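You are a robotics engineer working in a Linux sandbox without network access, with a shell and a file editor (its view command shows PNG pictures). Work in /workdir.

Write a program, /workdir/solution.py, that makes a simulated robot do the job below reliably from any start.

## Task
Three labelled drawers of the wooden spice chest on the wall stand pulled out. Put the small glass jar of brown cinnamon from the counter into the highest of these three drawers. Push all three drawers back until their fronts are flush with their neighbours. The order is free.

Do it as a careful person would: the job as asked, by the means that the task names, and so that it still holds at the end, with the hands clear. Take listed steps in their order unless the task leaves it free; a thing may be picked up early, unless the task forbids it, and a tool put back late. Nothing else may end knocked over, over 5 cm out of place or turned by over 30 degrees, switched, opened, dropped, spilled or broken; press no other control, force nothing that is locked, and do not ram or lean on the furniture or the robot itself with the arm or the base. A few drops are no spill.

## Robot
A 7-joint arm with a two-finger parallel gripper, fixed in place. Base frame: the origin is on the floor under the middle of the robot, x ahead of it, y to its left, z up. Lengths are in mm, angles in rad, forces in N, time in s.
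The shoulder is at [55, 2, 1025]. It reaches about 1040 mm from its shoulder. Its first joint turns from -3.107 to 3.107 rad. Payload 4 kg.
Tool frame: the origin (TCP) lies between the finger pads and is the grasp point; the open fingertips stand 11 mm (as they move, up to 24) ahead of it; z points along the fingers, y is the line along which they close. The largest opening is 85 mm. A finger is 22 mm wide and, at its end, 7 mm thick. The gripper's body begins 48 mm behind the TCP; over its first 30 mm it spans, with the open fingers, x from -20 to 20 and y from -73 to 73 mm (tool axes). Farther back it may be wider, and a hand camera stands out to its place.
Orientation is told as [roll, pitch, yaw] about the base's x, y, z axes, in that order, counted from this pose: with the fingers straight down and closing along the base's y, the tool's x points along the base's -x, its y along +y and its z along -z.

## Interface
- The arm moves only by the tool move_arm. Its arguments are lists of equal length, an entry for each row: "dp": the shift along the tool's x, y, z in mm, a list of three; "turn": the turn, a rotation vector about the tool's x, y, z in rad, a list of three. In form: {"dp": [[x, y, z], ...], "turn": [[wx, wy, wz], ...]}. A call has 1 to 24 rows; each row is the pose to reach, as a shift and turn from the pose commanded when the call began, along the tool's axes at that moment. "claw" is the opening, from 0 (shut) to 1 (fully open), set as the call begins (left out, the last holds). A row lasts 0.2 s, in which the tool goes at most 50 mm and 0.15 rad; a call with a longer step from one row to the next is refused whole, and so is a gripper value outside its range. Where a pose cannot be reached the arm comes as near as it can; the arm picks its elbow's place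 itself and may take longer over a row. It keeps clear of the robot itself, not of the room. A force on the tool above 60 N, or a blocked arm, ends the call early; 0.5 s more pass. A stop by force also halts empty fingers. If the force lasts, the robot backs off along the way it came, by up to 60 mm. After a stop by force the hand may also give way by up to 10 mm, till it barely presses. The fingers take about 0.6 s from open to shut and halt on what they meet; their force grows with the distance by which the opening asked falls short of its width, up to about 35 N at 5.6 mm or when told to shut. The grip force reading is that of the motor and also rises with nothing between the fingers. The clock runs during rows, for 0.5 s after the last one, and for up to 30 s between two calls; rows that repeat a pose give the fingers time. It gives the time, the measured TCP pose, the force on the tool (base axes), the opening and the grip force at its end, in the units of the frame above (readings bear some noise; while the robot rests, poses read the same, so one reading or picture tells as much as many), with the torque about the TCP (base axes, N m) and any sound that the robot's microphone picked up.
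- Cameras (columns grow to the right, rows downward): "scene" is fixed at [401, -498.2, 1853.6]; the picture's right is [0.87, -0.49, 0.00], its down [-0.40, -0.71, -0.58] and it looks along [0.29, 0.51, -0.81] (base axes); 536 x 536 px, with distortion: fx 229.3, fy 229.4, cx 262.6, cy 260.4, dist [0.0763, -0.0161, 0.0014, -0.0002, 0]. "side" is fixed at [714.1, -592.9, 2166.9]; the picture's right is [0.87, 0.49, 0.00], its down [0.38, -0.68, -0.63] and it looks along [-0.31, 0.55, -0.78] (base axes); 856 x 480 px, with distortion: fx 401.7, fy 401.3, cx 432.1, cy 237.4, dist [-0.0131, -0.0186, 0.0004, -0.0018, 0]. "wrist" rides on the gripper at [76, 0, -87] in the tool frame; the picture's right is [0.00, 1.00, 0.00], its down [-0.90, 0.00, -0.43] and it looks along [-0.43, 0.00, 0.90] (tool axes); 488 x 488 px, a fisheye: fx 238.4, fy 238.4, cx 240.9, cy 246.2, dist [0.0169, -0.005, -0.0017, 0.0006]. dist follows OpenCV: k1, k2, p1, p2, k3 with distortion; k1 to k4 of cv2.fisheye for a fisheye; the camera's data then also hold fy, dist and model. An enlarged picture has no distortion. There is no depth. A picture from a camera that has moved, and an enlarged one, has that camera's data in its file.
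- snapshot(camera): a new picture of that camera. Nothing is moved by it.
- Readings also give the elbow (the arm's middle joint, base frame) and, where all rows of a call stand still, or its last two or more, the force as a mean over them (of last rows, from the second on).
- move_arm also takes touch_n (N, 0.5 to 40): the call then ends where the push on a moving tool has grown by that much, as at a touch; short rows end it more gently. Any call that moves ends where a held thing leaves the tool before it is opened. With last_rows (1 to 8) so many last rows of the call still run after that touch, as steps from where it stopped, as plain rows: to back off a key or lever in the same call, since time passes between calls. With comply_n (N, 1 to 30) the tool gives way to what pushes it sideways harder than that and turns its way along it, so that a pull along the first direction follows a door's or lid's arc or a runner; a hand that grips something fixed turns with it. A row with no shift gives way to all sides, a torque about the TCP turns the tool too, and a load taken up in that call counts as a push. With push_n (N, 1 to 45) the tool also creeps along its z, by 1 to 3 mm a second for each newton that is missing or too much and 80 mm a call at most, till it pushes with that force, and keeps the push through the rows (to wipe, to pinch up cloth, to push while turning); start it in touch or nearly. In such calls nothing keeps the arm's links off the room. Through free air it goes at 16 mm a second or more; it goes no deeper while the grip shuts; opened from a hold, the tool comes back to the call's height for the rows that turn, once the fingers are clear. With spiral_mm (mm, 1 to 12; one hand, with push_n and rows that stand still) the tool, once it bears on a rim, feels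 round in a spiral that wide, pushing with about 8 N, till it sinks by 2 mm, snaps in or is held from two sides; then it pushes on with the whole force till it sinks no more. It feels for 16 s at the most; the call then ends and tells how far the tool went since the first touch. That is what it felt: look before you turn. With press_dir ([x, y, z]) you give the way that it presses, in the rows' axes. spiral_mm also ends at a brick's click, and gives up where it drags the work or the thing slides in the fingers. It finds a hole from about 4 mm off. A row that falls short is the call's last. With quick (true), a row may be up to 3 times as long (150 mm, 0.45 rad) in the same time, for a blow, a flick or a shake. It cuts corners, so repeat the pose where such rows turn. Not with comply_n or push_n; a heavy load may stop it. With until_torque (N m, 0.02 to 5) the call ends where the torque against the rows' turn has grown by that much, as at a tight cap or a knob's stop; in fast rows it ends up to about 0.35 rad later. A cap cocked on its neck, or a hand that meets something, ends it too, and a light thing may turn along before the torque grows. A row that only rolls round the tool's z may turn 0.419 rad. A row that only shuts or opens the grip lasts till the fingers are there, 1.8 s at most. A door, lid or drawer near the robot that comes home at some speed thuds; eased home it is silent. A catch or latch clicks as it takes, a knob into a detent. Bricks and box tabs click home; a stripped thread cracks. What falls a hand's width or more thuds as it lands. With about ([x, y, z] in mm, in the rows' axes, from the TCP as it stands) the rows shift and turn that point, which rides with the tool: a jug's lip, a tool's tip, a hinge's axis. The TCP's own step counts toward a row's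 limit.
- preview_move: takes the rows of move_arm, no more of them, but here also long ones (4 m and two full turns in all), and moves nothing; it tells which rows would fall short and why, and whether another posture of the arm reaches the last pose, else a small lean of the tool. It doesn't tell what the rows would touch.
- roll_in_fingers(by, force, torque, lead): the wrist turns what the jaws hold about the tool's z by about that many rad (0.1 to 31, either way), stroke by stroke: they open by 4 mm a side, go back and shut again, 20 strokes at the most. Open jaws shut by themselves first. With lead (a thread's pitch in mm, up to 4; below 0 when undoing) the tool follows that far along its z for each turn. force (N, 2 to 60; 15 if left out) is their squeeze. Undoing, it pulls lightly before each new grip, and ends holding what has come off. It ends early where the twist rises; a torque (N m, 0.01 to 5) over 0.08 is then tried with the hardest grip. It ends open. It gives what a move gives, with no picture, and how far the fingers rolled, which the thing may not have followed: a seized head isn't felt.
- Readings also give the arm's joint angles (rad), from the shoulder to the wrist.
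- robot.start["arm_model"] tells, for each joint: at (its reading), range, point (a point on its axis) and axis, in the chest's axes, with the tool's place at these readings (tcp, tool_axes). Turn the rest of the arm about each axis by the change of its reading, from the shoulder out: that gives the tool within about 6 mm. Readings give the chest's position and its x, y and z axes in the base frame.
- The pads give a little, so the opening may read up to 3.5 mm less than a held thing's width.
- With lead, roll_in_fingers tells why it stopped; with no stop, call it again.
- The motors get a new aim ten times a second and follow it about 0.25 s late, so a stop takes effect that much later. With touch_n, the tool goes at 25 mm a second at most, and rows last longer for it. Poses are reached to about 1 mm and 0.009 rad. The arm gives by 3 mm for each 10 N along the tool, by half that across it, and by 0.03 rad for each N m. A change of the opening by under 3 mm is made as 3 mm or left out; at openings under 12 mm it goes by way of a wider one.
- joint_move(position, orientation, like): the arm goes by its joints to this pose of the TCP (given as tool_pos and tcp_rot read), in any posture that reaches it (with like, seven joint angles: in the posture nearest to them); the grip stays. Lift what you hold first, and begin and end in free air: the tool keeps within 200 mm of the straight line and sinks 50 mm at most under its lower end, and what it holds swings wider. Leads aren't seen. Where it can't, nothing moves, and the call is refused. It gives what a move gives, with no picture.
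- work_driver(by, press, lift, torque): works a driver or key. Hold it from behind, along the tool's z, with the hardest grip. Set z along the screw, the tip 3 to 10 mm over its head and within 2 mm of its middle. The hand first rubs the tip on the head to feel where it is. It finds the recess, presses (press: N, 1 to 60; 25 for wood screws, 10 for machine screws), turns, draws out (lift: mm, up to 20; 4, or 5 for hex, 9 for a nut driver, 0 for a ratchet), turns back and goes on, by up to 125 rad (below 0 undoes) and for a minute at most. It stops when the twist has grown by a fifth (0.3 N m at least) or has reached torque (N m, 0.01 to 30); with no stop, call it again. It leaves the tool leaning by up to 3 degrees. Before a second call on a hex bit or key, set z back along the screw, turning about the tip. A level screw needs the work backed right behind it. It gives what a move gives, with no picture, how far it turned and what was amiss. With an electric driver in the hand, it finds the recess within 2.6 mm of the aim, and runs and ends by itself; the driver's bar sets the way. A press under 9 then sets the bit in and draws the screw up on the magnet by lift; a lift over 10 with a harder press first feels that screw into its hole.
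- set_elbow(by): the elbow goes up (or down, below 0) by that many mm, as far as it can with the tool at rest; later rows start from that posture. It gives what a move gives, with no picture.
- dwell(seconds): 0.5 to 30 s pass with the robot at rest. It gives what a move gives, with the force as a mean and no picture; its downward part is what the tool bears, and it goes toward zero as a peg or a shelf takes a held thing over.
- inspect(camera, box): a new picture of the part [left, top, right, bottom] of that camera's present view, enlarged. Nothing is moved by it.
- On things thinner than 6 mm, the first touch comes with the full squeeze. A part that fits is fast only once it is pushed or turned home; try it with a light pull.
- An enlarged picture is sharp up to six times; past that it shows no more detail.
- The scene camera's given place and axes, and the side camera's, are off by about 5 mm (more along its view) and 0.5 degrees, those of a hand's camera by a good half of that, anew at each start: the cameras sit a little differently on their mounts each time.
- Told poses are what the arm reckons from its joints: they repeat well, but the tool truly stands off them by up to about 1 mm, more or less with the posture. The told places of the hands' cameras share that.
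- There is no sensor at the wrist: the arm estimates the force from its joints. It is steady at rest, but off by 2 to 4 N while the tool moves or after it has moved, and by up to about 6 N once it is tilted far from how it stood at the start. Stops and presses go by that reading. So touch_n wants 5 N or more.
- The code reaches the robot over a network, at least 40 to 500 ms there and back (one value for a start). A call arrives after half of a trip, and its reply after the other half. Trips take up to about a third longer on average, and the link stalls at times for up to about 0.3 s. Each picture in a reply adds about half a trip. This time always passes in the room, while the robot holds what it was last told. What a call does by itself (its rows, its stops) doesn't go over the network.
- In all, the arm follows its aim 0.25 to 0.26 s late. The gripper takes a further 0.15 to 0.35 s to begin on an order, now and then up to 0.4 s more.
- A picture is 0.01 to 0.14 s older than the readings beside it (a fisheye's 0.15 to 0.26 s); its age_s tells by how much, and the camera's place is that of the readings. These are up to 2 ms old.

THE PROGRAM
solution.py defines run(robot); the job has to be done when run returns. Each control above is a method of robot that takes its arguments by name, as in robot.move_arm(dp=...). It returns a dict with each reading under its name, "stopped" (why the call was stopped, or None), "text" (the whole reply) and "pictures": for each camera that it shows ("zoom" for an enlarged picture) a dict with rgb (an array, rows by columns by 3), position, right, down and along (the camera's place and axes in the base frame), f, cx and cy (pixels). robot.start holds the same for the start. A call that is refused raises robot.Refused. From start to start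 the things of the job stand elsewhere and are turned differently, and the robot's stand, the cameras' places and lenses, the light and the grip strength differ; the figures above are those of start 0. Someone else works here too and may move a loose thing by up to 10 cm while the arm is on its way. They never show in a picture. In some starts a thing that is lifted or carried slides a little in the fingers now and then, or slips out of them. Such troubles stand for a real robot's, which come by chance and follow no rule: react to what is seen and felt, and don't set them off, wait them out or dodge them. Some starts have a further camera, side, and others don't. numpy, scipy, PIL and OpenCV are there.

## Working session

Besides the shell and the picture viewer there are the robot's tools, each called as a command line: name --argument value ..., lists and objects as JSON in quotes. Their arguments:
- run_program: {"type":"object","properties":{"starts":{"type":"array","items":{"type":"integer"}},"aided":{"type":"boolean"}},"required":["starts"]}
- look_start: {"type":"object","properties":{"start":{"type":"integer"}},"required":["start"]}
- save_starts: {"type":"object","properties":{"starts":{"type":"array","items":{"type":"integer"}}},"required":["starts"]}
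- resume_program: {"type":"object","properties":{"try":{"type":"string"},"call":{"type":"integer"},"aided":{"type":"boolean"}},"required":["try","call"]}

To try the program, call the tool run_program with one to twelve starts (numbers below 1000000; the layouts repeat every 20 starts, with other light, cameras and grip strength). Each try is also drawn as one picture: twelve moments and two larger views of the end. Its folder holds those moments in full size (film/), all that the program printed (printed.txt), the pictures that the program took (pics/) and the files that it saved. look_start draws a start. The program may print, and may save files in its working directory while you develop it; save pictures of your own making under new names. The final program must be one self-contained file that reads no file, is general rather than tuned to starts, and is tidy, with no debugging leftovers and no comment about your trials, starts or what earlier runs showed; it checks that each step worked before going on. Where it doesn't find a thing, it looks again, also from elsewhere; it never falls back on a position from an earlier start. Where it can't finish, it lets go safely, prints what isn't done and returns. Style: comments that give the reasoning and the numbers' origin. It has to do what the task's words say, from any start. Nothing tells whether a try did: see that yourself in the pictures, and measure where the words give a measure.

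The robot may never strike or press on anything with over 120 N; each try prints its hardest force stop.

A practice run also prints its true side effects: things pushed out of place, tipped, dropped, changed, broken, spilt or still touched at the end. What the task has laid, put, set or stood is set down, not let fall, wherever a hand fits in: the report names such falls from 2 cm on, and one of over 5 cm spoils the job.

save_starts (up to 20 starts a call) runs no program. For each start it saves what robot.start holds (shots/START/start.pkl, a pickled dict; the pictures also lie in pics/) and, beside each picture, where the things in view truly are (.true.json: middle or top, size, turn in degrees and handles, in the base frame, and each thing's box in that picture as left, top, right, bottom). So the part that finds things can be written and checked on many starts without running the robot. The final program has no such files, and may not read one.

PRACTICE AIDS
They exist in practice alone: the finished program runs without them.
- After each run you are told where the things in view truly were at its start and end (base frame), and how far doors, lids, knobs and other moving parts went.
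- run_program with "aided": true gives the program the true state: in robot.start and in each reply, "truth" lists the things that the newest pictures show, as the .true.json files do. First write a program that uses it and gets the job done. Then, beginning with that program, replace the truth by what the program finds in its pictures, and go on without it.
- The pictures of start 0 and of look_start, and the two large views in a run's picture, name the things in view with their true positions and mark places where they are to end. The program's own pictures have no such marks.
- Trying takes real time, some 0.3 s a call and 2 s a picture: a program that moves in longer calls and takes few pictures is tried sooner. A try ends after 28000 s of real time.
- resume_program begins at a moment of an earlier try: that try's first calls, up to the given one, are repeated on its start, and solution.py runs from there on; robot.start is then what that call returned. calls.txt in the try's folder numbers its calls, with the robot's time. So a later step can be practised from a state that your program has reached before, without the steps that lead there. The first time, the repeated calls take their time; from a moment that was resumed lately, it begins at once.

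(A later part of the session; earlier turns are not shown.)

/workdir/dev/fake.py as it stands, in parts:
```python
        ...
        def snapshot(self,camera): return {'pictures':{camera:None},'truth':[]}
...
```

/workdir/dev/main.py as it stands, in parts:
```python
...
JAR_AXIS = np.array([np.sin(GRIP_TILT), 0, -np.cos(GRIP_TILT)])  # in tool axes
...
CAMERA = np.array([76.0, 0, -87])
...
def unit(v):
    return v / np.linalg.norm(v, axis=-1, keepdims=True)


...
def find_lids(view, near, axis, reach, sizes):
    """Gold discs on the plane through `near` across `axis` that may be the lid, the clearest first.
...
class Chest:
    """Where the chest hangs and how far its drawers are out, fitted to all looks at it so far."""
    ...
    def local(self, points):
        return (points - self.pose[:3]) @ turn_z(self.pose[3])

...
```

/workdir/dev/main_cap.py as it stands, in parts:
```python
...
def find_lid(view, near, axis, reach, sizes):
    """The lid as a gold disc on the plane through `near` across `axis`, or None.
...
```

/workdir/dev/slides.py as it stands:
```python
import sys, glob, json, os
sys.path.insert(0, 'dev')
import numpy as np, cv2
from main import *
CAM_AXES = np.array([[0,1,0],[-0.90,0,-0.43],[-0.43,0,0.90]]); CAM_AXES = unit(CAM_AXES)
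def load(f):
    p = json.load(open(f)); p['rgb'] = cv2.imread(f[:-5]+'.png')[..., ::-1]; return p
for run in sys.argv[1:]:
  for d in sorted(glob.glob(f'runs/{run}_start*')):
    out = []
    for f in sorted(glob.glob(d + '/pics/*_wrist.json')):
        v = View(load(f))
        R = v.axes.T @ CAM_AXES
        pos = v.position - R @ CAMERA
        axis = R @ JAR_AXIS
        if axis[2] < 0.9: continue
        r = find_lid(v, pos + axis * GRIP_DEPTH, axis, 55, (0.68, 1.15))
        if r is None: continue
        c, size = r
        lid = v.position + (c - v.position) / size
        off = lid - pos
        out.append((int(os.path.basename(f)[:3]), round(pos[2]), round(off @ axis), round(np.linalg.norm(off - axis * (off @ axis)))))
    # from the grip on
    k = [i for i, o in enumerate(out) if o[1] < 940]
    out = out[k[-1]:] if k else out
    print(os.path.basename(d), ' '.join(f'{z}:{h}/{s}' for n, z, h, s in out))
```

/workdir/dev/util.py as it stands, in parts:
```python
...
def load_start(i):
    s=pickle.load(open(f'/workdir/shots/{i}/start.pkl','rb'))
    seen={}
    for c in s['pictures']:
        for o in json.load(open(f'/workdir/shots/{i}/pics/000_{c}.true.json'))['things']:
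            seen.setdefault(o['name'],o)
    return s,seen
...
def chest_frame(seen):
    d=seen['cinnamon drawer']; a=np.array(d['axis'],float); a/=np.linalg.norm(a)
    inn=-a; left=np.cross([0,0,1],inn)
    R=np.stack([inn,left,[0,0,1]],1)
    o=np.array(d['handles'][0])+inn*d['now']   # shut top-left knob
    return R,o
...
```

run_program --starts '[510,511,512,513,514,515,516,517,518,519]'

```text
start 510: the program ran to its end; ended at 153 s after 85 calls; force stops 0; side effects: none; picture: runs/031_start510/film.png
truly, at the start (base frame, mm): cinnamon jar middle [167.0, -612.0, 909.0], turned -21.0 degrees; cinnamon drawer middle [661.0, 125.0, 1290.0], slid to 120.0 (shut 0.0, open 125.0); sugar drawer middle [701.0, -175.0, 1182.0], slid to 80.0 (shut 0.0, open 125.0); walnut drawer middle [681.0, -25.0, 1074.0], slid to 100.0 (shut 0.0, open 125.0); walnut middle [686.0, -40.0, 1062.0], turned -88.0 degrees; walnut middle [687.0, 16.0, 1062.0], turned -103.0 degrees; walnut middle [738.0, -39.0, 1062.0], turned -107.0 degrees; walnut middle [737.0, 12.0, 1062.0], turned -99.0 degrees; sage drawer middle [781.0, -25.0, 1182.0], slid to 0.0 (shut 0.0, open 125.0); bay leaf drawer middle [781.0, -175.0, 1074.0], slid to 0.0 (shut 0.0, open 125.0); aniseed drawer middle [781.0, -25.0, 1290.0], slid to 0.0 (shut 0.0, open 125.0); linden drawer middle [781.0, 125.0, 1182.0], slid to 0.0 (shut 0.0, open 125.0); garlic drawer middle [781.0, 125.0, 1074.0], slid to 0.0 (shut 0.0, open 125.0)
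truly, at the end (base frame, mm): cinnamon jar middle [803.0, 129.0, 1305.0], turned 61.0 degrees; cinnamon drawer middle [781.0, 125.0, 1290.0], slid to -0.0 (shut 0.0, open 125.0); sugar drawer middle [781.0, -175.0, 1182.0], slid to -0.0 (shut 0.0, open 125.0); walnut drawer middle [781.0, -25.0, 1074.0], slid to -0.0 (shut 0.0, open 125.0); aniseed drawer middle [781.0, -25.0, 1290.0], slid to 0.0 (shut 0.0, open 125.0); mahlab drawer middle [781.0, -175.0, 1290.0], slid to 0.0 (shut 0.0, open 125.0); sage drawer middle [781.0, -25.0, 1182.0], slid to 0.0 (shut 0.0, open 125.0); bay leaf drawer middle [781.0, -175.0, 1074.0], slid to 0.0 (shut 0.0, open 125.0); soap drawer middle [781.0, -325.0, 1290.0], slid to 0.0 (shut 0.0, open 125.0); walnut middle [786.0, -40.0, 1062.0], turned -88.0 degrees; linden drawer middle [781.0, 125.0, 1182.0], slid to 0.0 (shut 0.0, open 125.0); tea drawer middle [781.0, -325.0, 1182.0], slid to -0.0 (shut 0.0, open 125.0); walnut middle [787.0, 16.0, 1062.0], turned -103.0 degrees
truly, parts that move: cinnamon drawer slides from 0 (shut) to 125 (open) mm: 120 at the start, -0 to 120 on the way, -0 at the end; sugar drawer slides from 0 (shut) to 125 (open) mm: 80 at the start, -0 to 80 on the way, -0 at the end; walnut drawer slides from 0 (shut) to 125 (open) mm: 100 at the start, -0 to 100 on the way, -0 at the end; sage drawer slides from 0 (shut) to 125 (open) mm: 0 at the start, 0 to 0 on the way, 0 at the end; bay leaf drawer slides from 0 (shut) to 125 (open) mm: 0 at the start, 0 to 0 on the way, 0 at the end; aniseed drawer slides from 0 (shut) to 125 (open) mm: 0 at the start, 0 to 0 on the way, 0 at the end; linden drawer slides from 0 (shut) to 125 (open) mm: 0 at the start, 0 to 0 on the way, 0 at the end; garlic drawer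 slides from 0 (shut) to 125 (open) mm: 0 at the start, 0 to 0 on the way, 0 at the end
The jar stands in the highest drawer, and the three drawers are flush.

start 511: the program ran to its end; ended at 149 s after 87 calls; force stops 0; side effects: none; picture: runs/031_start511/film.png
truly, at the start (base frame, mm): cinnamon jar middle [26.0, -469.0, 909.0], turned 126.0 degrees; cinnamon drawer middle [711.0, 175.0, 1290.0], slid to 120.0 (shut 0.0, open 125.0); sugar drawer middle [751.0, -125.0, 1182.0], slid to 80.0 (shut 0.0, open 125.0); walnut drawer middle [731.0, 25.0, 1074.0], slid to 100.0 (shut 0.0, open 125.0); walnut middle [736.0, 10.0, 1062.0], turned -88.0 degrees; sugar cube middle [754.0, -103.0, 1161.0], turned -84.0 degrees; walnut middle [787.0, 62.0, 1062.0], turned -99.0 degrees
truly, at the end (base frame, mm): cinnamon jar middle [848.0, 172.0, 1305.0], turned -67.0 degrees; cinnamon drawer middle [831.0, 175.0, 1290.0], slid to -0.0 (shut 0.0, open 125.0); sugar drawer middle [831.0, -125.0, 1182.0], slid to -0.0 (shut 0.0, open 125.0); walnut drawer middle [831.0, 25.0, 1074.0], slid to -0.0 (shut 0.0, open 125.0); mahlab drawer middle [831.0, -125.0, 1290.0], slid to 0.0 (shut 0.0, open 125.0); aniseed drawer middle [831.0, 25.0, 1290.0], slid to 0.0 (shut 0.0, open 125.0); sage drawer middle [831.0, 25.0, 1182.0], slid to 0.0 (shut 0.0, open 125.0); sugar cube middle [834.0, -103.0, 1161.0], turned -84.0 degrees; bay leaf drawer middle [831.0, -125.0, 1074.0], slid to 0.0 (shut 0.0, open 125.0); soap drawer middle [831.0, -275.0, 1290.0], slid to 0.0 (shut 0.0, open 125.0); walnut middle [836.0, 10.0, 1062.0], turned -88.0 degrees; tea drawer middle [831.0, -275.0, 1182.0], slid to -0.0 (shut 0.0, open 125.0); olive oil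 soap middle [860.0, -254.0, 1279.0], turned -90.0 degrees; linden drawer middle [831.0, 175.0, 1182.0], slid to 0.0 (shut 0.0, open 125.0)
truly, parts that move: cinnamon drawer slides from 0 (shut) to 125 (open) mm: 120 at the start, -0 to 120 on the way, -0 at the end; sugar drawer slides from 0 (shut) to 125 (open) mm: 80 at the start, -0 to 80 on the way, -0 at the end; walnut drawer slides from 0 (shut) to 125 (open) mm: 100 at the start, -0 to 100 on the way, -0 at the end; linden drawer slides from 0 (shut) to 125 (open) mm: 0 at the start, 0 to 0 on the way, 0 at the end; garlic drawer slides from 0 (shut) to 125 (open) mm: 0 at the start, 0 to 0 on the way, 0 at the end; sage drawer slides from 0 (shut) to 125 (open) mm: 0 at the start, 0 to 0 on the way, 0 at the end; aniseed drawer slides from 0 (shut) to 125 (open) mm: 0 at the start, 0 to 0 on the way, 0 at the end; mahlab drawer slides from 0 (shut) to 125 (open) mm: 0 at the start, 0 to 0 on the way, 0 at the end
The jar stands in the highest drawer, and the three drawers are flush.

start 512: the program ran to its end; ended at 146 s after 89 calls; force stops 0; side effects: none; picture: runs/031_start512/film.png
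truly, at the start (base frame, mm): cinnamon jar middle [544.0, -395.0, 909.0], turned -40.0 degrees; cinnamon drawer middle [379.0, 556.0, 1290.0], slid to 120.0 (shut 0.0, open 125.0); sugar drawer middle [619.0, 372.0, 1182.0], slid to 80.0 (shut 0.0, open 125.0); walnut drawer middle [499.0, 464.0, 1074.0], slid to 100.0 (shut 0.0, open 125.0)
truly, at the end (base frame, mm): cinnamon jar middle [477.0, 654.0, 1305.0], turned 43.0 degrees; cinnamon drawer middle [464.0, 641.0, 1290.0], slid to -0.0 (shut 0.0, open 125.0); sugar drawer middle [676.0, 428.0, 1182.0], slid to -0.0 (shut 0.0, open 125.0); walnut drawer middle [570.0, 534.0, 1074.0], slid to -0.0 (shut 0.0, open 125.0); mahlab drawer middle [676.0, 428.0, 1290.0], slid to 0.0 (shut 0.0, open 125.0); aniseed drawer middle [570.0, 534.0, 1290.0], slid to 0.0 (shut 0.0, open 125.0); sage drawer middle [570.0, 534.0, 1182.0], slid to 0.0 (shut 0.0, open 125.0); sugar cube middle [682.0, 467.0, 1161.0], turned -25.0 degrees; sugar cube middle [665.0, 489.0, 1161.0], turned -28.0 degrees; bay leaf drawer middle [676.0, 428.0, 1074.0], slid to 0.0 (shut 0.0, open 125.0); soap drawer middle [782.0, 322.0, 1290.0], slid to 0.0 (shut 0.0, open 125.0); tea drawer middle [782.0, 322.0, 1182.0], slid to -0.0 (shut 0.0, open 125.0); linden drawer middle [464.0, 641.0, 1182.0], slid to 0.0 (shut 0.0, open 125.0); olive oil soap middle [787.0, 357.0, 1279.0], turned -45.0 degrees; walnut middle [545.0, 567.0, 1062.0], turned -58.0 degrees
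truly, parts that move: cinnamon drawer slides from 0 (shut) to 125 (open) mm: 120 at the start, -0 to 120 on the way, -0 at the end; sugar drawer slides from 0 (shut) to 125 (open) mm: 80 at the start, -0 to 80 on the way, -0 at the end; walnut drawer slides from 0 (shut) to 125 (open) mm: 100 at the start, -0 to 100 on the way, -0 at the end; mahlab drawer slides from 0 (shut) to 125 (open) mm: 0 at the start, 0 to 0 on the way, 0 at the end; aniseed drawer slides from 0 (shut) to 125 (open) mm: 0 at the start, 0 to 0 on the way, 0 at the end; sage drawer slides from 0 (shut) to 125 (open) mm: 0 at the start, 0 to 0 on the way, 0 at the end; soap drawer slides from 0 (shut) to 125 (open) mm: 0 at the start, 0 to 0 on the way, 0 at the end; tea drawer slides from 0 (shut) to 125 (open) mm: -0 at the start, -0 to -0 on the way, -0 at the end
The jar stands in the highest drawer, and the three drawers are flush.

start 513: the program ran to its end; ended at 155 s after 85 calls; force stops 0; side effects: none; picture: runs/031_start513/film.png
truly, at the start (base frame, mm): cinnamon jar middle [462.0, -565.0, 909.0], turned 78.0 degrees; cinnamon drawer middle [711.0, 75.0, 1290.0], slid to 120.0 (shut 0.0, open 125.0); sugar drawer middle [751.0, -225.0, 1182.0], slid to 80.0 (shut 0.0, open 125.0); walnut drawer middle [731.0, -75.0, 1074.0], slid to 100.0 (shut 0.0, open 125.0); walnut middle [736.0, -90.0, 1062.0], turned -88.0 degrees; walnut middle [737.0, -34.0, 1062.0], turned -103.0 degrees; sugar cube middle [756.0, -172.0, 1161.0], turned -102.0 degrees; walnut middle [788.0, -89.0, 1062.0], turned -107.0 degrees; sage drawer middle [831.0, -75.0, 1182.0], slid to 0.0 (shut 0.0, open 125.0); bay leaf drawer middle [831.0, -225.0, 1074.0], slid to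 0.0 (shut 0.0, open 125.0); aniseed drawer middle [831.0, -75.0, 1290.0], slid to 0.0 (shut 0.0, open 125.0); linden drawer middle [831.0, 75.0, 1182.0], slid to 0.0 (shut 0.0, open 125.0); garlic drawer middle [831.0, 75.0, 1074.0], slid to 0.0 (shut 0.0, open 125.0); mahlab drawer middle [831.0, -225.0, 1290.0], slid to 0.0 (shut 0.0, open 125.0)
truly, at the end (base frame, mm): cinnamon jar middle [852.0, 75.0, 1305.0], turned 133.0 degrees; cinnamon drawer middle [831.0, 75.0, 1290.0], slid to -0.0 (shut 0.0, open 125.0); sugar drawer middle [831.0, -225.0, 1182.0], slid to -0.0 (shut 0.0, open 125.0); walnut drawer middle [831.0, -75.0, 1074.0], slid to -0.0 (shut 0.0, open 125.0); mahlab drawer middle [831.0, -225.0, 1290.0], slid to 0.0 (shut 0.0, open 125.0); aniseed drawer middle [831.0, -75.0, 1290.0], slid to 0.0 (shut 0.0, open 125.0); sage drawer middle [831.0, -75.0, 1182.0], slid to 0.0 (shut 0.0, open 125.0); sugar cube middle [836.0, -172.0, 1161.0], turned -102.0 degrees
truly, parts that move: cinnamon drawer slides from 0 (shut) to 125 (open) mm: 120 at the start, -0 to 120 on the way, -0 at the end; sugar drawer slides from 0 (shut) to 125 (open) mm: 80 at the start, -0 to 80 on the way, -0 at the end; walnut drawer slides from 0 (shut) to 125 (open) mm: 100 at the start, -0 to 100 on the way, -0 at the end; sage drawer slides from 0 (shut) to 125 (open) mm: 0 at the start, 0 to 0 on the way, 0 at the end; bay leaf drawer slides from 0 (shut) to 125 (open) mm: 0 at the start, 0 to 0 on the way, 0 at the end; aniseed drawer slides from 0 (shut) to 125 (open) mm: 0 at the start, 0 to 0 on the way, 0 at the end; linden drawer slides from 0 (shut) to 125 (open) mm: 0 at the start, 0 to 0 on the way, 0 at the end; garlic drawer slides from 0 (shut) to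 125 (open) mm: 0 at the start, 0 to 0 on the way, 0 at the end
The jar stands in the highest drawer, and the three drawers are flush.

start 514: the program ran to its end; ended at 153 s after 93 calls; force stops 0; side effects: none; picture: runs/031_start514/film.png
truly, at the start (base frame, mm): cinnamon jar middle [57.0, -612.0, 909.0], turned -43.0 degrees; cinnamon drawer middle [661.0, 225.0, 1290.0], slid to 120.0 (shut 0.0, open 125.0); sugar drawer middle [701.0, -75.0, 1182.0], slid to 80.0 (shut 0.0, open 125.0); walnut drawer middle [681.0, 75.0, 1074.0], slid to 100.0 (shut 0.0, open 125.0); walnut middle [686.0, 60.0, 1062.0], turned -88.0 degrees; sugar cube middle [704.0, -53.0, 1161.0], turned -84.0 degrees; walnut middle [687.0, 116.0, 1062.0], turned -103.0 degrees; sugar cube middle [733.0, -52.0, 1161.0], turned -70.0 degrees; walnut middle [738.0, 61.0, 1062.0], turned -107.0 degrees; walnut middle [737.0, 112.0, 1062.0], turned -99.0 degrees; bay leaf drawer middle [781.0, -75.0, 1074.0], slid to 0.0 (shut 0.0, open 125.0); sage drawer middle [781.0, 75.0, 1182.0], slid to 0.0 (shut 0.0, open 125.0); mahlab drawer middle [781.0, -75.0, 1290.0], slid to 0.0 (shut 0.0, open 125.0); aniseed drawer middle [781.0, 75.0, 1290.0], slid to 0.0 (shut 0.0, open 125.0)
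truly, at the end (base frame, mm): cinnamon jar middle [800.0, 226.0, 1305.0], turned 38.0 degrees; cinnamon drawer middle [781.0, 225.0, 1290.0], slid to -0.0 (shut 0.0, open 125.0); sugar drawer middle [781.0, -75.0, 1182.0], slid to -0.0 (shut 0.0, open 125.0); walnut drawer middle [781.0, 75.0, 1074.0], slid to -0.0 (shut 0.0, open 125.0); mahlab drawer middle [781.0, -75.0, 1290.0], slid to 0.0 (shut 0.0, open 125.0); aniseed drawer middle [781.0, 75.0, 1290.0], slid to 0.0 (shut 0.0, open 125.0); sage drawer middle [781.0, 75.0, 1182.0], slid to 0.0 (shut 0.0, open 125.0); sugar cube middle [784.0, -53.0, 1161.0], turned -84.0 degrees; soap drawer middle [781.0, -225.0, 1290.0], slid to 0.0 (shut 0.0, open 125.0); sugar cube middle [813.0, -52.0, 1161.0], turned -70.0 degrees
truly, parts that move: cinnamon drawer slides from 0 (shut) to 125 (open) mm: 120 at the start, -0 to 120 on the way, -0 at the end; sugar drawer slides from 0 (shut) to 125 (open) mm: 80 at the start, -0 to 80 on the way, -0 at the end; walnut drawer slides from 0 (shut) to 125 (open) mm: 100 at the start, -0 to 100 on the way, -0 at the end; bay leaf drawer slides from 0 (shut) to 125 (open) mm: 0 at the start, 0 to 0 on the way, 0 at the end; sage drawer slides from 0 (shut) to 125 (open) mm: 0 at the start, 0 to 0 on the way, 0 at the end; mahlab drawer slides from 0 (shut) to 125 (open) mm: 0 at the start, 0 to 0 on the way, 0 at the end; aniseed drawer slides from 0 (shut) to 125 (open) mm: 0 at the start, 0 to 0 on the way, 0 at the end; tea drawer slides from 0 (shut) to 125 (open) mm: -0 at the start, -0 to -0 on the way, -0 at the end
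The jar stands in the highest drawer, and the three drawers are flush.

start 515: the program ran to its end; ended at 150 s after 89 calls; force stops 0; side effects: none; picture: runs/031_start515/film.png
truly, at the start (base frame, mm): cinnamon jar middle [91.0, -563.0, 909.0], turned -7.0 degrees; cinnamon drawer middle [661.0, 125.0, 1290.0], slid to 120.0 (shut 0.0, open 125.0); sugar drawer middle [701.0, -175.0, 1182.0], slid to 80.0 (shut 0.0, open 125.0); walnut drawer middle [681.0, -25.0, 1074.0], slid to 100.0 (shut 0.0, open 125.0); walnut middle [686.0, -40.0, 1062.0], turned -88.0 degrees; walnut middle [687.0, 16.0, 1062.0], turned -103.0 degrees; sugar cube middle [736.0, -124.0, 1161.0], turned -73.0 degrees; walnut middle [737.0, 12.0, 1062.0], turned -99.0 degrees; sugar cube middle [733.0, -152.0, 1161.0], turned -70.0 degrees; sage drawer middle [781.0, -25.0, 1182.0], slid to 0.0 (shut 0.0, open 125.0); bay leaf drawer middle [781.0, -175.0, 1074.0], slid to 0.0 (shut 0.0, open 125.0); aniseed drawer middle [781.0, -25.0, 1290.0], slid to 0.0 (shut 0.0, open 125.0); linden drawer middle [781.0, 125.0, 1182.0], slid to 0.0 (shut 0.0, open 125.0); garlic drawer middle [781.0, 125.0, 1074.0], slid to 0.0 (shut 0.0, open 125.0)
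truly, at the end (base frame, mm): cinnamon jar middle [802.0, 124.0, 1305.0], turned 78.0 degrees; cinnamon drawer middle [781.0, 125.0, 1290.0], slid to -0.0 (shut 0.0, open 125.0); sugar drawer middle [781.0, -175.0, 1182.0], slid to -0.0 (shut 0.0, open 125.0); walnut drawer middle [781.0, -25.0, 1074.0], slid to -0.0 (shut 0.0, open 125.0); mahlab drawer middle [781.0, -175.0, 1290.0], slid to 0.0 (shut 0.0, open 125.0); aniseed drawer middle [781.0, -25.0, 1290.0], slid to 0.0 (shut 0.0, open 125.0); sage drawer middle [781.0, -25.0, 1182.0], slid to 0.0 (shut 0.0, open 125.0); sugar cube middle [813.0, -152.0, 1161.0], turned -70.0 degrees; sugar cube middle [816.0, -124.0, 1161.0], turned -73.0 degrees; bay leaf drawer middle [781.0, -175.0, 1074.0], slid to 0.0 (shut 0.0, open 125.0); soap drawer middle [781.0, -325.0, 1290.0], slid to 0.0 (shut 0.0, open 125.0); walnut middle [786.0, -40.0, 1062.0], turned -88.0 degrees; tea drawer middle [781.0, -325.0, 1182.0], slid to -0.0 (shut 0.0, open 125.0); linden drawer middle [781.0, 125.0, 1182.0], slid to 0.0 (shut 0.0, open 125.0); olive oil soap middle [810.0, -304.0, 1279.0], turned -90.0 degrees; walnut middle [787.0, 16.0, 1062.0], turned -103.0 degrees
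truly, parts that move: cinnamon drawer slides from 0 (shut) to 125 (open) mm: 120 at the start, -0 to 120 on the way, -0 at the end; sugar drawer slides from 0 (shut) to 125 (open) mm: 80 at the start, -0 to 80 on the way, -0 at the end; walnut drawer slides from 0 (shut) to 125 (open) mm: 100 at the start, -0 to 100 on the way, -0 at the end; sage drawer slides from 0 (shut) to 125 (open) mm: 0 at the start, 0 to 0 on the way, 0 at the end; bay leaf drawer slides from 0 (shut) to 125 (open) mm: 0 at the start, 0 to 0 on the way, 0 at the end; aniseed drawer slides from 0 (shut) to 125 (open) mm: 0 at the start, 0 to 0 on the way, 0 at the end; linden drawer slides from 0 (shut) to 125 (open) mm: 0 at the start, 0 to 0 on the way, 0 at the end; garlic drawer slides from 0 (shut) to 125 (open) mm: 0 at the start, 0 to 0 on the way, 0 at the end
The jar stands in the highest drawer, and the three drawers are flush.

start 516: the program ran to its end; ended at 155 s after 100 calls; force stops 0; side effects: none; picture: runs/031_start516/film.png
truly, at the start (base frame, mm): cinnamon jar middle [17.0, -700.0, 909.0], turned -69.0 degrees; cinnamon drawer middle [511.0, 75.0, 1290.0], slid to 120.0 (shut 0.0, open 125.0); sugar drawer middle [551.0, -225.0, 1182.0], slid to 80.0 (shut 0.0, open 125.0); walnut drawer middle [531.0, -75.0, 1074.0], slid to 100.0 (shut 0.0, open 125.0); linden drawer middle [631.0, 75.0, 1182.0], slid to 0.0 (shut 0.0, open 125.0); garlic drawer middle [631.0, 75.0, 1074.0], slid to 0.0 (shut 0.0, open 125.0); walnut middle [537.0, -34.0, 1062.0], turned -103.0 degrees; walnut middle [587.0, -38.0, 1062.0], turned -99.0 degrees; walnut middle [536.0, -90.0, 1062.0], turned -88.0 degrees; walnut middle [588.0, -89.0, 1062.0],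 turned -107.0 degrees; sage drawer middle [631.0, -75.0, 1182.0], slid to 0.0 (shut 0.0, open 125.0)
truly, at the end (base frame, mm): cinnamon jar middle [653.0, 70.0, 1305.0], turned 26.0 degrees; cinnamon drawer middle [631.0, 75.0, 1290.0], slid to -0.0 (shut 0.0, open 125.0); sugar drawer middle [631.0, -225.0, 1182.0], slid to -0.0 (shut 0.0, open 125.0); walnut drawer middle [631.0, -75.0, 1074.0], slid to -0.0 (shut 0.0, open 125.0); mahlab drawer middle [631.0, -225.0, 1290.0], slid to 0.0 (shut 0.0, open 125.0); aniseed drawer middle [631.0, -75.0, 1290.0], slid to 0.0 (shut 0.0, open 125.0); sage drawer middle [631.0, -75.0, 1182.0], slid to 0.0 (shut 0.0, open 125.0); sugar cube middle [636.0, -172.0, 1161.0], turned -102.0 degrees; sugar cube middle [634.0, -203.0, 1161.0], turned -84.0 degrees; soap drawer middle [631.0, -375.0, 1290.0], slid to 0.0 (shut 0.0, open 125.0); sugar cube middle [663.0, -202.0, 1161.0], turned -70.0 degrees; sugar cube middle [666.0, -174.0, 1161.0], turned -73.0 degrees
truly, parts that move: cinnamon drawer slides from 0 (shut) to 125 (open) mm: 120 at the start, -0 to 120 on the way, -0 at the end; sugar drawer slides from 0 (shut) to 125 (open) mm: 80 at the start, -0 to 80 on the way, -0 at the end; walnut drawer slides from 0 (shut) to 125 (open) mm: 100 at the start, -0 to 100 on the way, -0 at the end; linden drawer slides from 0 (shut) to 125 (open) mm: 0 at the start, 0 to 0 on the way, 0 at the end; garlic drawer slides from 0 (shut) to 125 (open) mm: 0 at the start, 0 to 0 on the way, 0 at the end; sage drawer slides from 0 (shut) to 125 (open) mm: 0 at the start, 0 to 0 on the way, 0 at the end; aniseed drawer slides from 0 (shut) to 125 (open) mm: 0 at the start, 0 to 0 on the way, 0 at the end; mahlab drawer slides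 from 0 (shut) to 125 (open) mm: 0 at the start, 0 to 0 on the way, 0 at the end
The jar stands in the highest drawer, and the three drawers are flush.

start 517: the program ran to its end; ended at 145 s after 88 calls; force stops 0; side effects: none; picture: runs/031_start517/film.png
truly, at the start (base frame, mm): cinnamon jar middle [68.0, -648.0, 909.0], turned 112.0 degrees; cinnamon drawer middle [661.0, 25.0, 1290.0], slid to 120.0 (shut 0.0, open 125.0); sugar drawer middle [701.0, -275.0, 1182.0], slid to 80.0 (shut 0.0, open 125.0); walnut drawer middle [681.0, -125.0, 1074.0], slid to 100.0 (shut 0.0, open 125.0); walnut middle [687.0, -84.0, 1062.0], turned -103.0 degrees; linden drawer middle [781.0, 25.0, 1182.0], slid to 0.0 (shut 0.0, open 125.0); garlic drawer middle [781.0, 25.0, 1074.0], slid to 0.0 (shut 0.0, open 125.0); walnut middle [686.0, -140.0, 1062.0], turned -88.0 degrees; walnut middle [737.0, -88.0, 1062.0], turned -99.0 degrees; walnut middle [738.0, -139.0, 1062.0], turned -107.0 degrees; sage drawer middle [781.0, -125.0, 1182.0], slid to 0.0 (shut 0.0, open 125.0); sugar cube middle [706.0, -222.0, 1161.0], turned -102.0 degrees; aniseed drawer middle [781.0, -125.0, 1290.0], slid to 0.0 (shut 0.0, open 125.0); sugar cube middle [736.0, -224.0, 1161.0], turned -73.0 degrees; sugar cube middle [704.0, -253.0, 1161.0], turned -84.0 degrees; sugar cube middle [733.0, -252.0, 1161.0], turned -70.0 degrees
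truly, at the end (base frame, mm): cinnamon jar middle [802.0, 25.0, 1305.0], turned -158.0 degrees; cinnamon drawer middle [781.0, 25.0, 1290.0], slid to -0.0 (shut 0.0, open 125.0); sugar drawer middle [781.0, -275.0, 1182.0], slid to -0.0 (shut 0.0, open 125.0); walnut drawer middle [781.0, -125.0, 1074.0], slid to -0.0 (shut 0.0, open 125.0); mahlab drawer middle [781.0, -275.0, 1290.0], slid to 0.0 (shut 0.0, open 125.0); aniseed drawer middle [781.0, -125.0, 1290.0], slid to 0.0 (shut 0.0, open 125.0); sage drawer middle [781.0, -125.0, 1182.0], slid to 0.0 (shut 0.0, open 125.0); sugar cube middle [786.0, -222.0, 1161.0], turned -102.0 degrees; sugar cube middle [784.0, -253.0, 1161.0], turned -84.0 degrees; soap drawer middle [781.0, -425.0, 1290.0], slid to 0.0 (shut 0.0, open 125.0); sugar cube middle [813.0, -252.0, 1161.0], turned -70.0 degrees; sugar cube middle [816.0, -224.0, 1161.0], turned -73.0 degrees
truly, parts that move: cinnamon drawer slides from 0 (shut) to 125 (open) mm: 120 at the start, -0 to 120 on the way, -0 at the end; sugar drawer slides from 0 (shut) to 125 (open) mm: 80 at the start, -0 to 80 on the way, -0 at the end; walnut drawer slides from 0 (shut) to 125 (open) mm: 100 at the start, -0 to 100 on the way, -0 at the end; linden drawer slides from 0 (shut) to 125 (open) mm: 0 at the start, 0 to 0 on the way, 0 at the end; garlic drawer slides from 0 (shut) to 125 (open) mm: 0 at the start, 0 to 0 on the way, 0 at the end; sage drawer slides from 0 (shut) to 125 (open) mm: 0 at the start, 0 to 0 on the way, 0 at the end; aniseed drawer slides from 0 (shut) to 125 (open) mm: 0 at the start, 0 to 0 on the way, 0 at the end; mahlab drawer slides from 0 (shut) to 125 (open) mm: 0 at the start, 0 to 0 on the way, 0 at the end
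The jar stands in the highest drawer, and the three drawers are flush.

start 518: the program ran to its end; ended at 140 s after 86 calls; force stops 0; side effects: none; picture: runs/031_start518/film.png
truly, at the start (base frame, mm): cinnamon jar middle [182.0, -621.0, 909.0], turned -147.0 degrees; cinnamon drawer middle [511.0, 75.0, 1290.0], slid to 120.0 (shut 0.0, open 125.0); sugar drawer middle [551.0, -225.0, 1182.0], slid to 80.0 (shut 0.0, open 125.0); walnut drawer middle [531.0, -75.0, 1074.0], slid to 100.0 (shut 0.0, open 125.0); linden drawer middle [631.0, 75.0, 1182.0], slid to 0.0 (shut 0.0, open 125.0); garlic drawer middle [631.0, 75.0, 1074.0], slid to 0.0 (shut 0.0, open 125.0); walnut middle [537.0, -34.0, 1062.0], turned -103.0 degrees; walnut middle [587.0, -38.0, 1062.0], turned -99.0 degrees; walnut middle [536.0, -90.0, 1062.0], turned -88.0 degrees; walnut middle [588.0, -89.0, 1062.0], turned -107.0 degrees; sage drawer middle [631.0, -75.0, 1182.0], slid to 0.0 (shut 0.0, open 125.0)
truly, at the end (base frame, mm): cinnamon jar middle [651.0, 75.0, 1305.0], turned -69.0 degrees; cinnamon drawer middle [631.0, 75.0, 1290.0], slid to -0.0 (shut 0.0, open 125.0); sugar drawer middle [631.0, -225.0, 1182.0], slid to -0.0 (shut 0.0, open 125.0); walnut drawer middle [631.0, -75.0, 1074.0], slid to -0.0 (shut 0.0, open 125.0); mahlab drawer middle [631.0, -225.0, 1290.0], slid to 0.0 (shut 0.0, open 125.0); aniseed drawer middle [631.0, -75.0, 1290.0], slid to 0.0 (shut 0.0, open 125.0); sage drawer middle [631.0, -75.0, 1182.0], slid to 0.0 (shut 0.0, open 125.0); sugar cube middle [634.0, -203.0, 1161.0], turned -84.0 degrees; soap drawer middle [631.0, -375.0, 1290.0], slid to 0.0 (shut 0.0, open 125.0); sugar cube middle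 [663.0, -202.0, 1161.0], turned -70.0 degrees; sugar cube middle [666.0, -174.0, 1161.0], turned -73.0 degrees
truly, parts that move: cinnamon drawer slides from 0 (shut) to 125 (open) mm: 120 at the start, -0 to 120 on the way, -0 at the end; sugar drawer slides from 0 (shut) to 125 (open) mm: 80 at the start, -0 to 80 on the way, -0 at the end; walnut drawer slides from 0 (shut) to 125 (open) mm: 100 at the start, -0 to 100 on the way, -0 at the end; linden drawer slides from 0 (shut) to 125 (open) mm: 0 at the start, 0 to 0 on the way, 0 at the end; garlic drawer slides from 0 (shut) to 125 (open) mm: 0 at the start, 0 to 0 on the way, 0 at the end; sage drawer slides from 0 (shut) to 125 (open) mm: 0 at the start, 0 to 0 on the way, 0 at the end; aniseed drawer slides from 0 (shut) to 125 (open) mm: 0 at the start, 0 to 0 on the way, 0 at the end; mahlab drawer slides from 0 (shut) to 125 (open) mm: 0 at the start, 0 to 0 on the way, 0 at the end
The jar stands in the highest drawer, and the three drawers are flush.

start 519: the program ran to its end; ended at 207 s after 115 calls; force stops 0; side effects: none; picture: runs/031_start519/film.png
truly, at the start (base frame, mm): cinnamon jar middle [50.0, -600.0, 909.0], turned 166.0 degrees; cinnamon drawer middle [611.0, 175.0, 1290.0], slid to 120.0 (shut 0.0, open 125.0); sugar drawer middle [651.0, -125.0, 1182.0], slid to 80.0 (shut 0.0, open 125.0); walnut drawer middle [631.0, 25.0, 1074.0], slid to 100.0 (shut 0.0, open 125.0); walnut middle [636.0, 10.0, 1062.0], turned -88.0 degrees; walnut middle [637.0, 66.0, 1062.0], turned -103.0 degrees; sugar cube middle [654.0, -103.0, 1161.0], turned -84.0 degrees; sugar cube middle [683.0, -102.0, 1161.0], turned -70.0 degrees; sage drawer middle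 [731.0, 25.0, 1182.0], slid to 0.0 (shut 0.0, open 125.0); bay leaf drawer middle [731.0, -125.0, 1074.0], slid to 0.0 (shut 0.0, open 125.0); aniseed drawer middle [731.0, 25.0, 1290.0], slid to 0.0 (shut 0.0, open 125.0); mahlab drawer middle [731.0, -125.0, 1290.0], slid to 0.0 (shut 0.0, open 125.0); linden drawer middle [731.0, 175.0, 1182.0], slid to 0.0 (shut 0.0, open 125.0); garlic drawer middle [731.0, 175.0, 1074.0], slid to 0.0 (shut 0.0, open 125.0); tea drawer middle [731.0, -275.0, 1182.0], slid to -0.0 (shut 0.0, open 125.0); clove drawer middle [731.0, -275.0, 1074.0], slid to 0.0 (shut 0.0, open 125.0)
truly, at the end (base frame, mm): cinnamon jar middle [754.0, 178.0, 1305.0], turned -108.0 degrees; cinnamon drawer middle [731.0, 175.0, 1290.0], slid to -0.0 (shut 0.0, open 125.0); sugar drawer middle [731.0, -125.0, 1182.0], slid to -0.0 (shut 0.0, open 125.0); walnut drawer middle [731.0, 25.0, 1074.0], slid to -0.0 (shut 0.0, open 125.0); tea drawer middle [731.0, -275.0, 1182.0], slid to -0.0 (shut 0.0, open 125.0); sugar cube middle [734.0, -103.0, 1161.0], turned -84.0 degrees; clove drawer middle [731.0, -275.0, 1074.0], slid to 0.0 (shut 0.0, open 125.0); bay leaf drawer middle [731.0, -125.0, 1074.0], slid to 0.0 (shut 0.0, open 125.0); soap drawer middle [731.0, -275.0, 1290.0], slid to 0.0 (shut 0.0, open 125.0); mahlab drawer middle [731.0, -125.0, 1290.0], slid to 0.0 (shut 0.0, open 125.0); olive oil soap middle [760.0, -254.0, 1279.0], turned -90.0 degrees; sugar cube middle [763.0, -102.0, 1161.0], turned -70.0 degrees; sage drawer middle [731.0, 25.0, 1182.0], slid to 0.0 (shut 0.0, open 125.0); walnut middle [736.0, 10.0, 1062.0], turned -88.0 degrees; aniseed drawer middle [731.0, 25.0, 1290.0], slid to 0.0 (shut 0.0, open 125.0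)
truly, parts that move: cinnamon drawer slides from 0 (shut) to 125 (open) mm: 120 at the start, -0 to 125 on the way, -0 at the end; sugar drawer slides from 0 (shut) to 125 (open) mm: 80 at the start, -0 to 80 on the way, -0 at the end; walnut drawer slides from 0 (shut) to 125 (open) mm: 100 at the start, -0 to 100 on the way, -0 at the end; sage drawer slides from 0 (shut) to 125 (open) mm: 0 at the start, 0 to 0 on the way, 0 at the end; bay leaf drawer slides from 0 (shut) to 125 (open) mm: 0 at the start, 0 to 0 on the way, 0 at the end; aniseed drawer slides from 0 (shut) to 125 (open) mm: 0 at the start, 0 to 0 on the way, 0 at the end; mahlab drawer slides from 0 (shut) to 125 (open) mm: 0 at the start, 0 to 0 on the way, 0 at the end; linden drawer slides from 0 (shut) to 125 (open) mm: 0 at the start, 0 to 0 on the way, 0 at the end
The jar stands in the highest drawer, and the three drawers are flush.
```

```bash
cd /workdir && python - <<'E'
s=open('dev/slides.py').read()
s=s.replace("r = find_lid(v,","r = find_lids(v,").replace("if r is None: continue","if not r: continue").replace("c, size = r","c, size = r[0]")
s=s.replace("out = out[k[-1]:] if k else out","out = out[k[0]:] if k else out")
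open('dev/slides.py','w').write(s)
E
python dev/slides.py 030 031 | sed 's/0[0-9][0-9]_start//' | cut -c1-230; sed -n '66,104p' runs/031_start519/calls.txt | awk '{printf "%s:%s:%s ", $1,$2,substr($4,1,5)}'; echo; ls runs/031_start519/pics | grep wrist.png | tr '\n' ' '
```

```text
500 932:27/3 934:28/3 1000:-4/1 1000:-4/1 962:-3/1 963:-6/3 932:30/5 933:29/3 1067:30/4 1134:30/4 1448:29/2 1351:29/2 1329:30/2 1393:13/42
501 933:19/3 933:19/2 999:19/2 1067:19/2 1134:19/2 1449:20/2 1350:21/2 1329:21/2 1392:2/49
502 932:15/6 934:14/6 1001:14/6 1067:14/6 1135:13/6 1444:15/6 1350:17/7 1330:17/7 1330:18/7 1330:17/7
503 932:15/4 933:15/4 1000:15/4 1067:15/4 1134:14/4 1447:15/4 1350:17/4 1329:17/5
504 932:18/1 933:19/3 1000:19/2 1067:13/3 1134:13/3 1448:14/3 1355:10/4 1341:11/4
505 933:12/4 933:13/4 1000:13/4 1067:13/4 1134:12/4 1449:14/4 1351:15/4 1330:16/4 1393:0/51
506 932:17/3 934:16/4 1000:16/4 1067:15/4 1134:15/4 1448:16/6 1350:17/6 1331:18/6
507 933:12/1 933:15/1 999:14/1 1066:14/2 1133:14/2 1449:16/1 1352:16/1 1329:17/1
508 933:15/3 932:26/6 999:19/3 999:20/4 933:22/5 963:-16/3 933:14/2 932:18/2 1000:19/3 1066:20/3 1133:21/4 1448:20/2 1349:21/2 1328:21/1
509 932:19/3 933:20/3 1000:19/3 1067:20/2 1134:19/3 1448:20/2 1350:21/3 1329:21/3 1392:10/43
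510 932:14/8 933:16/6 999:16/6 1066:15/6 1134:15/6 1448:17/7 1352:17/7 1329:18/7
511 933:23/1 933:23/3 999:23/4 1067:23/4 1134:22/3 1449:24/3 1352:24/3 1330:25/3
512 933:17/3 933:19/2 1000:18/2 1067:18/2 1134:18/2 1447:21/1 1351:21/1 1329:21/1
513 932:18/2 933:19/2 1000:19/2 1067:18/2 1134:18/2 1448:20/2 1350:21/2 1330:22/2
514 933:21/4 933:23/3 1000:23/3 1067:22/3 1134:22/3 1449:23/3 1352:24/3 1330:25/3
515 933:19/2 933:21/0 1000:21/0 1067:21/0 1134:21/1 1448:23/1 1352:23/1 1329:23/1 1393:14/41
516 933:21/5 933:22/0 999:21/0 1067:21/0 1133:21/0 1451:24/2 1353:24/1 1330:24/1 1395:21/37
517 932:18/2 932:20/2 999:20/2 1066:20/2 1133:25/4 1449:22/1 1353:22/2 1328:23/2 1394:18/38
518 933:17/3 933:18/4 1000:18/4 1067:18/4 1134:17/4 1448:20/5 1351:20/5 1328:20/5
519 932:20/4 933:22/4 1000:21/4 1067:21/4 1134:21/4 1448:17/6 1355:18/6 1339:18/6 1338:19/6 1335:19/5
66:117.1:joint 67:119.1:joint 68:119.3:snaps 69:121.9:move_ 70:126.6:move_ 71:126.8:snaps 72:128.1:move_ 73:130.1:move_ 74:130.3:snaps 75:132.0:move_ 76:132.2:snaps 77:134.8:move_ 78:135.0:snaps 79:136.3:move_ 80:139.4:move_ 81:139.6:snaps 82:141.2:move_ 83:143.9:joint 84:146.5:joint 85:148.8:joint 86:151.4:joint 87:151.6:snaps 88:153.2:move_ 89:158.7:move_ 90:160.4:move_ 91:164.8:move_ 92:166.1:move_ 93:166.2:snaps 94:169.3:joint 95:171.1:joint 96:171.3:snaps 97:173.0:move_ 98:175.6:joint 99:178.3:joint 100:178.5:snaps 101:180.1:move_ 102:181.8:move_ 103:185.7:move_ 104:187.1:move_ 
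000_wrist.png 006_wrist.png 011_wrist.png 015_wrist.png 022_wrist.png 027_wrist.png 034_wrist.png 040_wrist.png 047_wrist.png 052_wrist.png 056_wrist.png 059_wrist.png 061_wrist.png 064_wrist.png 066_wrist.png 069_wrist.png 072_wrist.png 075_wrist.png 077_wrist.png 079_wrist.png 086_wrist.png 090_wrist.png 093_wrist.png 095_wrist.png 098_wrist.png 101_wrist.png 108_wrist.png 116_wrist.png 120_wrist.png 125_wrist.png 130_wrist.png 134_wrist.png 142_wrist.png 
```

View /workdir/runs/031_start519/film.png

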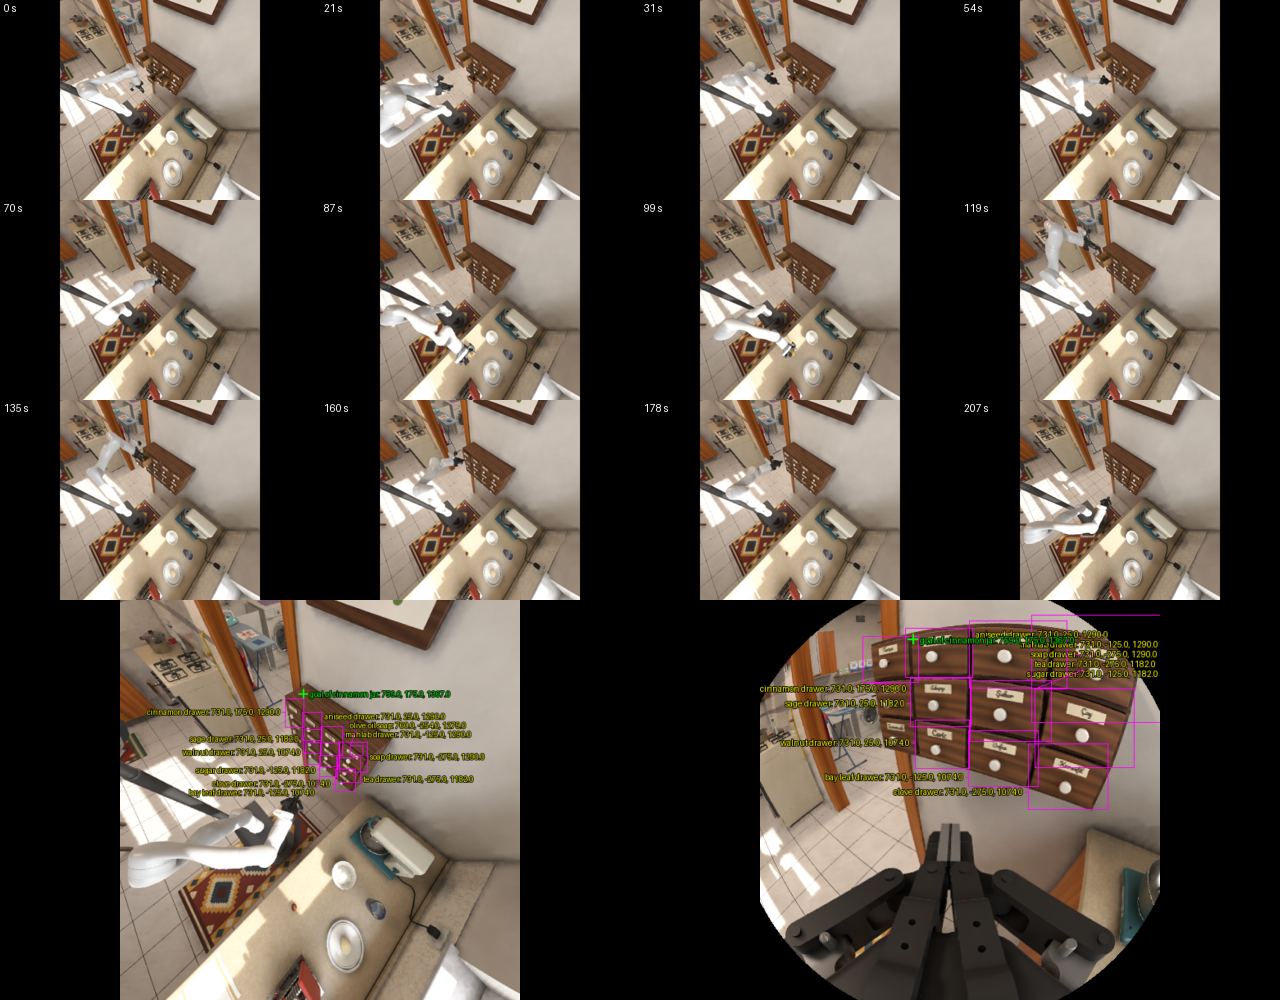

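```bash
cd /workdir && python - <<'E'
import sys, glob, json, os
sys.path.insert(0,'dev'); os.chdir('dev'); import util; os.chdir('..')
import numpy as np
from PIL import Image
from main import *
np.set_printoptions(precision=0,suppress=True)
CA=unit(np.array([[0,1,0],[-0.90,0,-0.43],[-0.43,0,0.90]]))
os.chdir('dev'); CH={}
for i in range(20):
    s,seen=util.load_start(i); R,o=util.chest_frame(seen); CH[i]=Chest(np.r_[o,np.arctan2(R[1,0],R[0,0])])
os.chdir('..')
for d in sorted(glob.glob('runs/03[01]_start*')):
    n=int(d.split('start')[1]); c=CH[n%20]; rows=[]
    for f in sorted(glob.glob(d+'/pics/*_wrist.json')):
        p=json.load(open(f)); R=np.array([p['right'],p['down'],p['along']]).T@CA; pos=np.array(p['position'])-R@CAMERA
        l=c.local(pos)+[120,0,0]
        if 60<l[0]<130 and abs(l[1])<30 and l[2]<65 and (R@JAR_AXIS)[2]>0.97:
            yaw=np.degrees(np.arctan2(R[1,2],R[0,2])-c.pose[3])
            rows.append(f'{l} y{yaw:.0f}')
    print(n,' '.join(rows))
W=Image.new('RGB',(1200,300))
for k,n in enumerate(('090','095','098','116')): W.paste(Image.open(f'runs/031_start519/pics/{n}_wrist.png').resize((300,300),Image.LANCZOS),(300*k,0))
W.save('dev/touch519.png')
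E
```

```text
Traceback (most recent call last):
  File "<stdin>", line 5, in <module>
ModuleNotFoundError: No module named 'main'
```

View /workdir/dev/touch519.png

```text
The path /workdir/dev/touch519.png does not exist. Please provide a valid path.
```

```bash
cd /workdir/dev && python - <<'E'
import glob, json, util
import numpy as np
from PIL import Image
from main import *
np.set_printoptions(precision=0,suppress=True)
CA=unit(np.array([[0,1,0],[-0.90,0,-0.43],[-0.43,0,0.90]]))
CH={}
for i in range(20):
    s,seen=util.load_start(i); R,o=util.chest_frame(seen); CH[i]=Chest(np.r_[o,np.arctan2(R[1,0],R[0,0])])
for d in sorted(glob.glob('../runs/03[01]_start*')):
    n=int(d.split('start')[1]); c=CH[n%20]; rows=[]
    for f in sorted(glob.glob(d+'/pics/*_wrist.json')):
        p=json.load(open(f)); R=np.array([p['right'],p['down'],p['along']]).T@CA; pos=np.array(p['position'])-R@CAMERA
        l=c.local(pos)+[120,0,0]
        if 80<l[0]<130 and abs(l[1])<30 and l[2]<65 and (R@JAR_AXIS)[2]>0.97:
            yaw=np.degrees(np.arctan2(R[1,2],R[0,2])-c.pose[3])
            rows.append(f'{l}')
    print(n,f'yaw {yaw:.0f}',' '.join(rows))
W=Image.new('RGB',(1200,300))
for k,n in enumerate(('090','095','098','116')): W.paste(Image.open(f'../runs/031_start519/pics/{n}_wrist.png').resize((300,300),Image.LANCZOS),(300*k,0))
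W.save('touch519.png')
E
```

```text
500 yaw 1 [98. -1. 55.] [98. -1. 33.]
501 yaw 14 [99.  1. 54.] [99.  0. 33.]
502 yaw 7 [98.  0. 54.] [98. -0. 34.] [97. -0. 34.] [97. -0. 34.]
503 yaw 7 [100.   3.  54.] [100.   3.  33.]
504 yaw 7 [103.   2.  59.] [101.   1.  45.]
505 yaw 7 [98. -6. 55.] [98. -5. 34.]
506 yaw 0 [101.   2.  54.] [100.   2.  35.]
507 yaw 0 [96.  3. 56.] [95.  2. 33.]
508 yaw 14 [98.  3. 53.] [99.  4. 32.]
509 yaw -0 [98. -1. 54.] [98. -1. 33.]
510 yaw -0 [98.  3. 56.] [97.  4. 33.]
511 yaw 7 [98. -3. 56.] [97. -3. 34.]
512 yaw 0 [98. -1. 55.] [98. -1. 33.]
513 yaw -0 [97.  1. 54.] [97.  0. 34.]
514 yaw 0 [97.  2. 56.] [97.  2. 34.]
515 yaw -0 [98.  0. 56.] [98. -1. 33.]
516 yaw -0 [101.  -3.  57.] [101.  -4.  34.]
517 yaw 0 [102.   0.  57.] [101.   1.  32.]
518 yaw 0 [96.  0. 55.] [96. -0. 32.]
519 yaw 0 [97.  4. 59.] [96.  4. 43.] [97.  4. 42.] [96.  4. 39.]
```

View /workdir/dev/touch519.png

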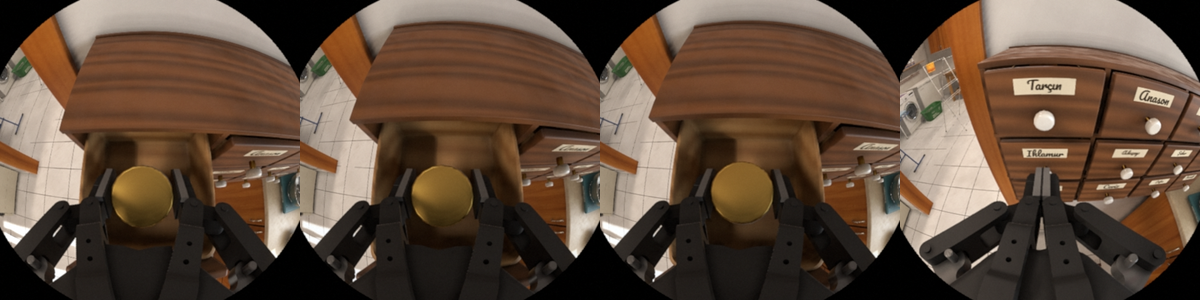

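```bash
cd /workdir && cat > solution.py <<'E'
def run(robot):
    print({k: robot.start.get(k) for k in ('time', 'tool_pos', 'contact_force', 'grip_width', 'stopped')})
    r = robot.snapshot(camera='wrist')
    print([(o['name'], o['centre'], o.get('tilt'), o.get('now')) for o in r['truth'] if 'cinnamon' in o['name']])
E
```

```text
(no output)
```

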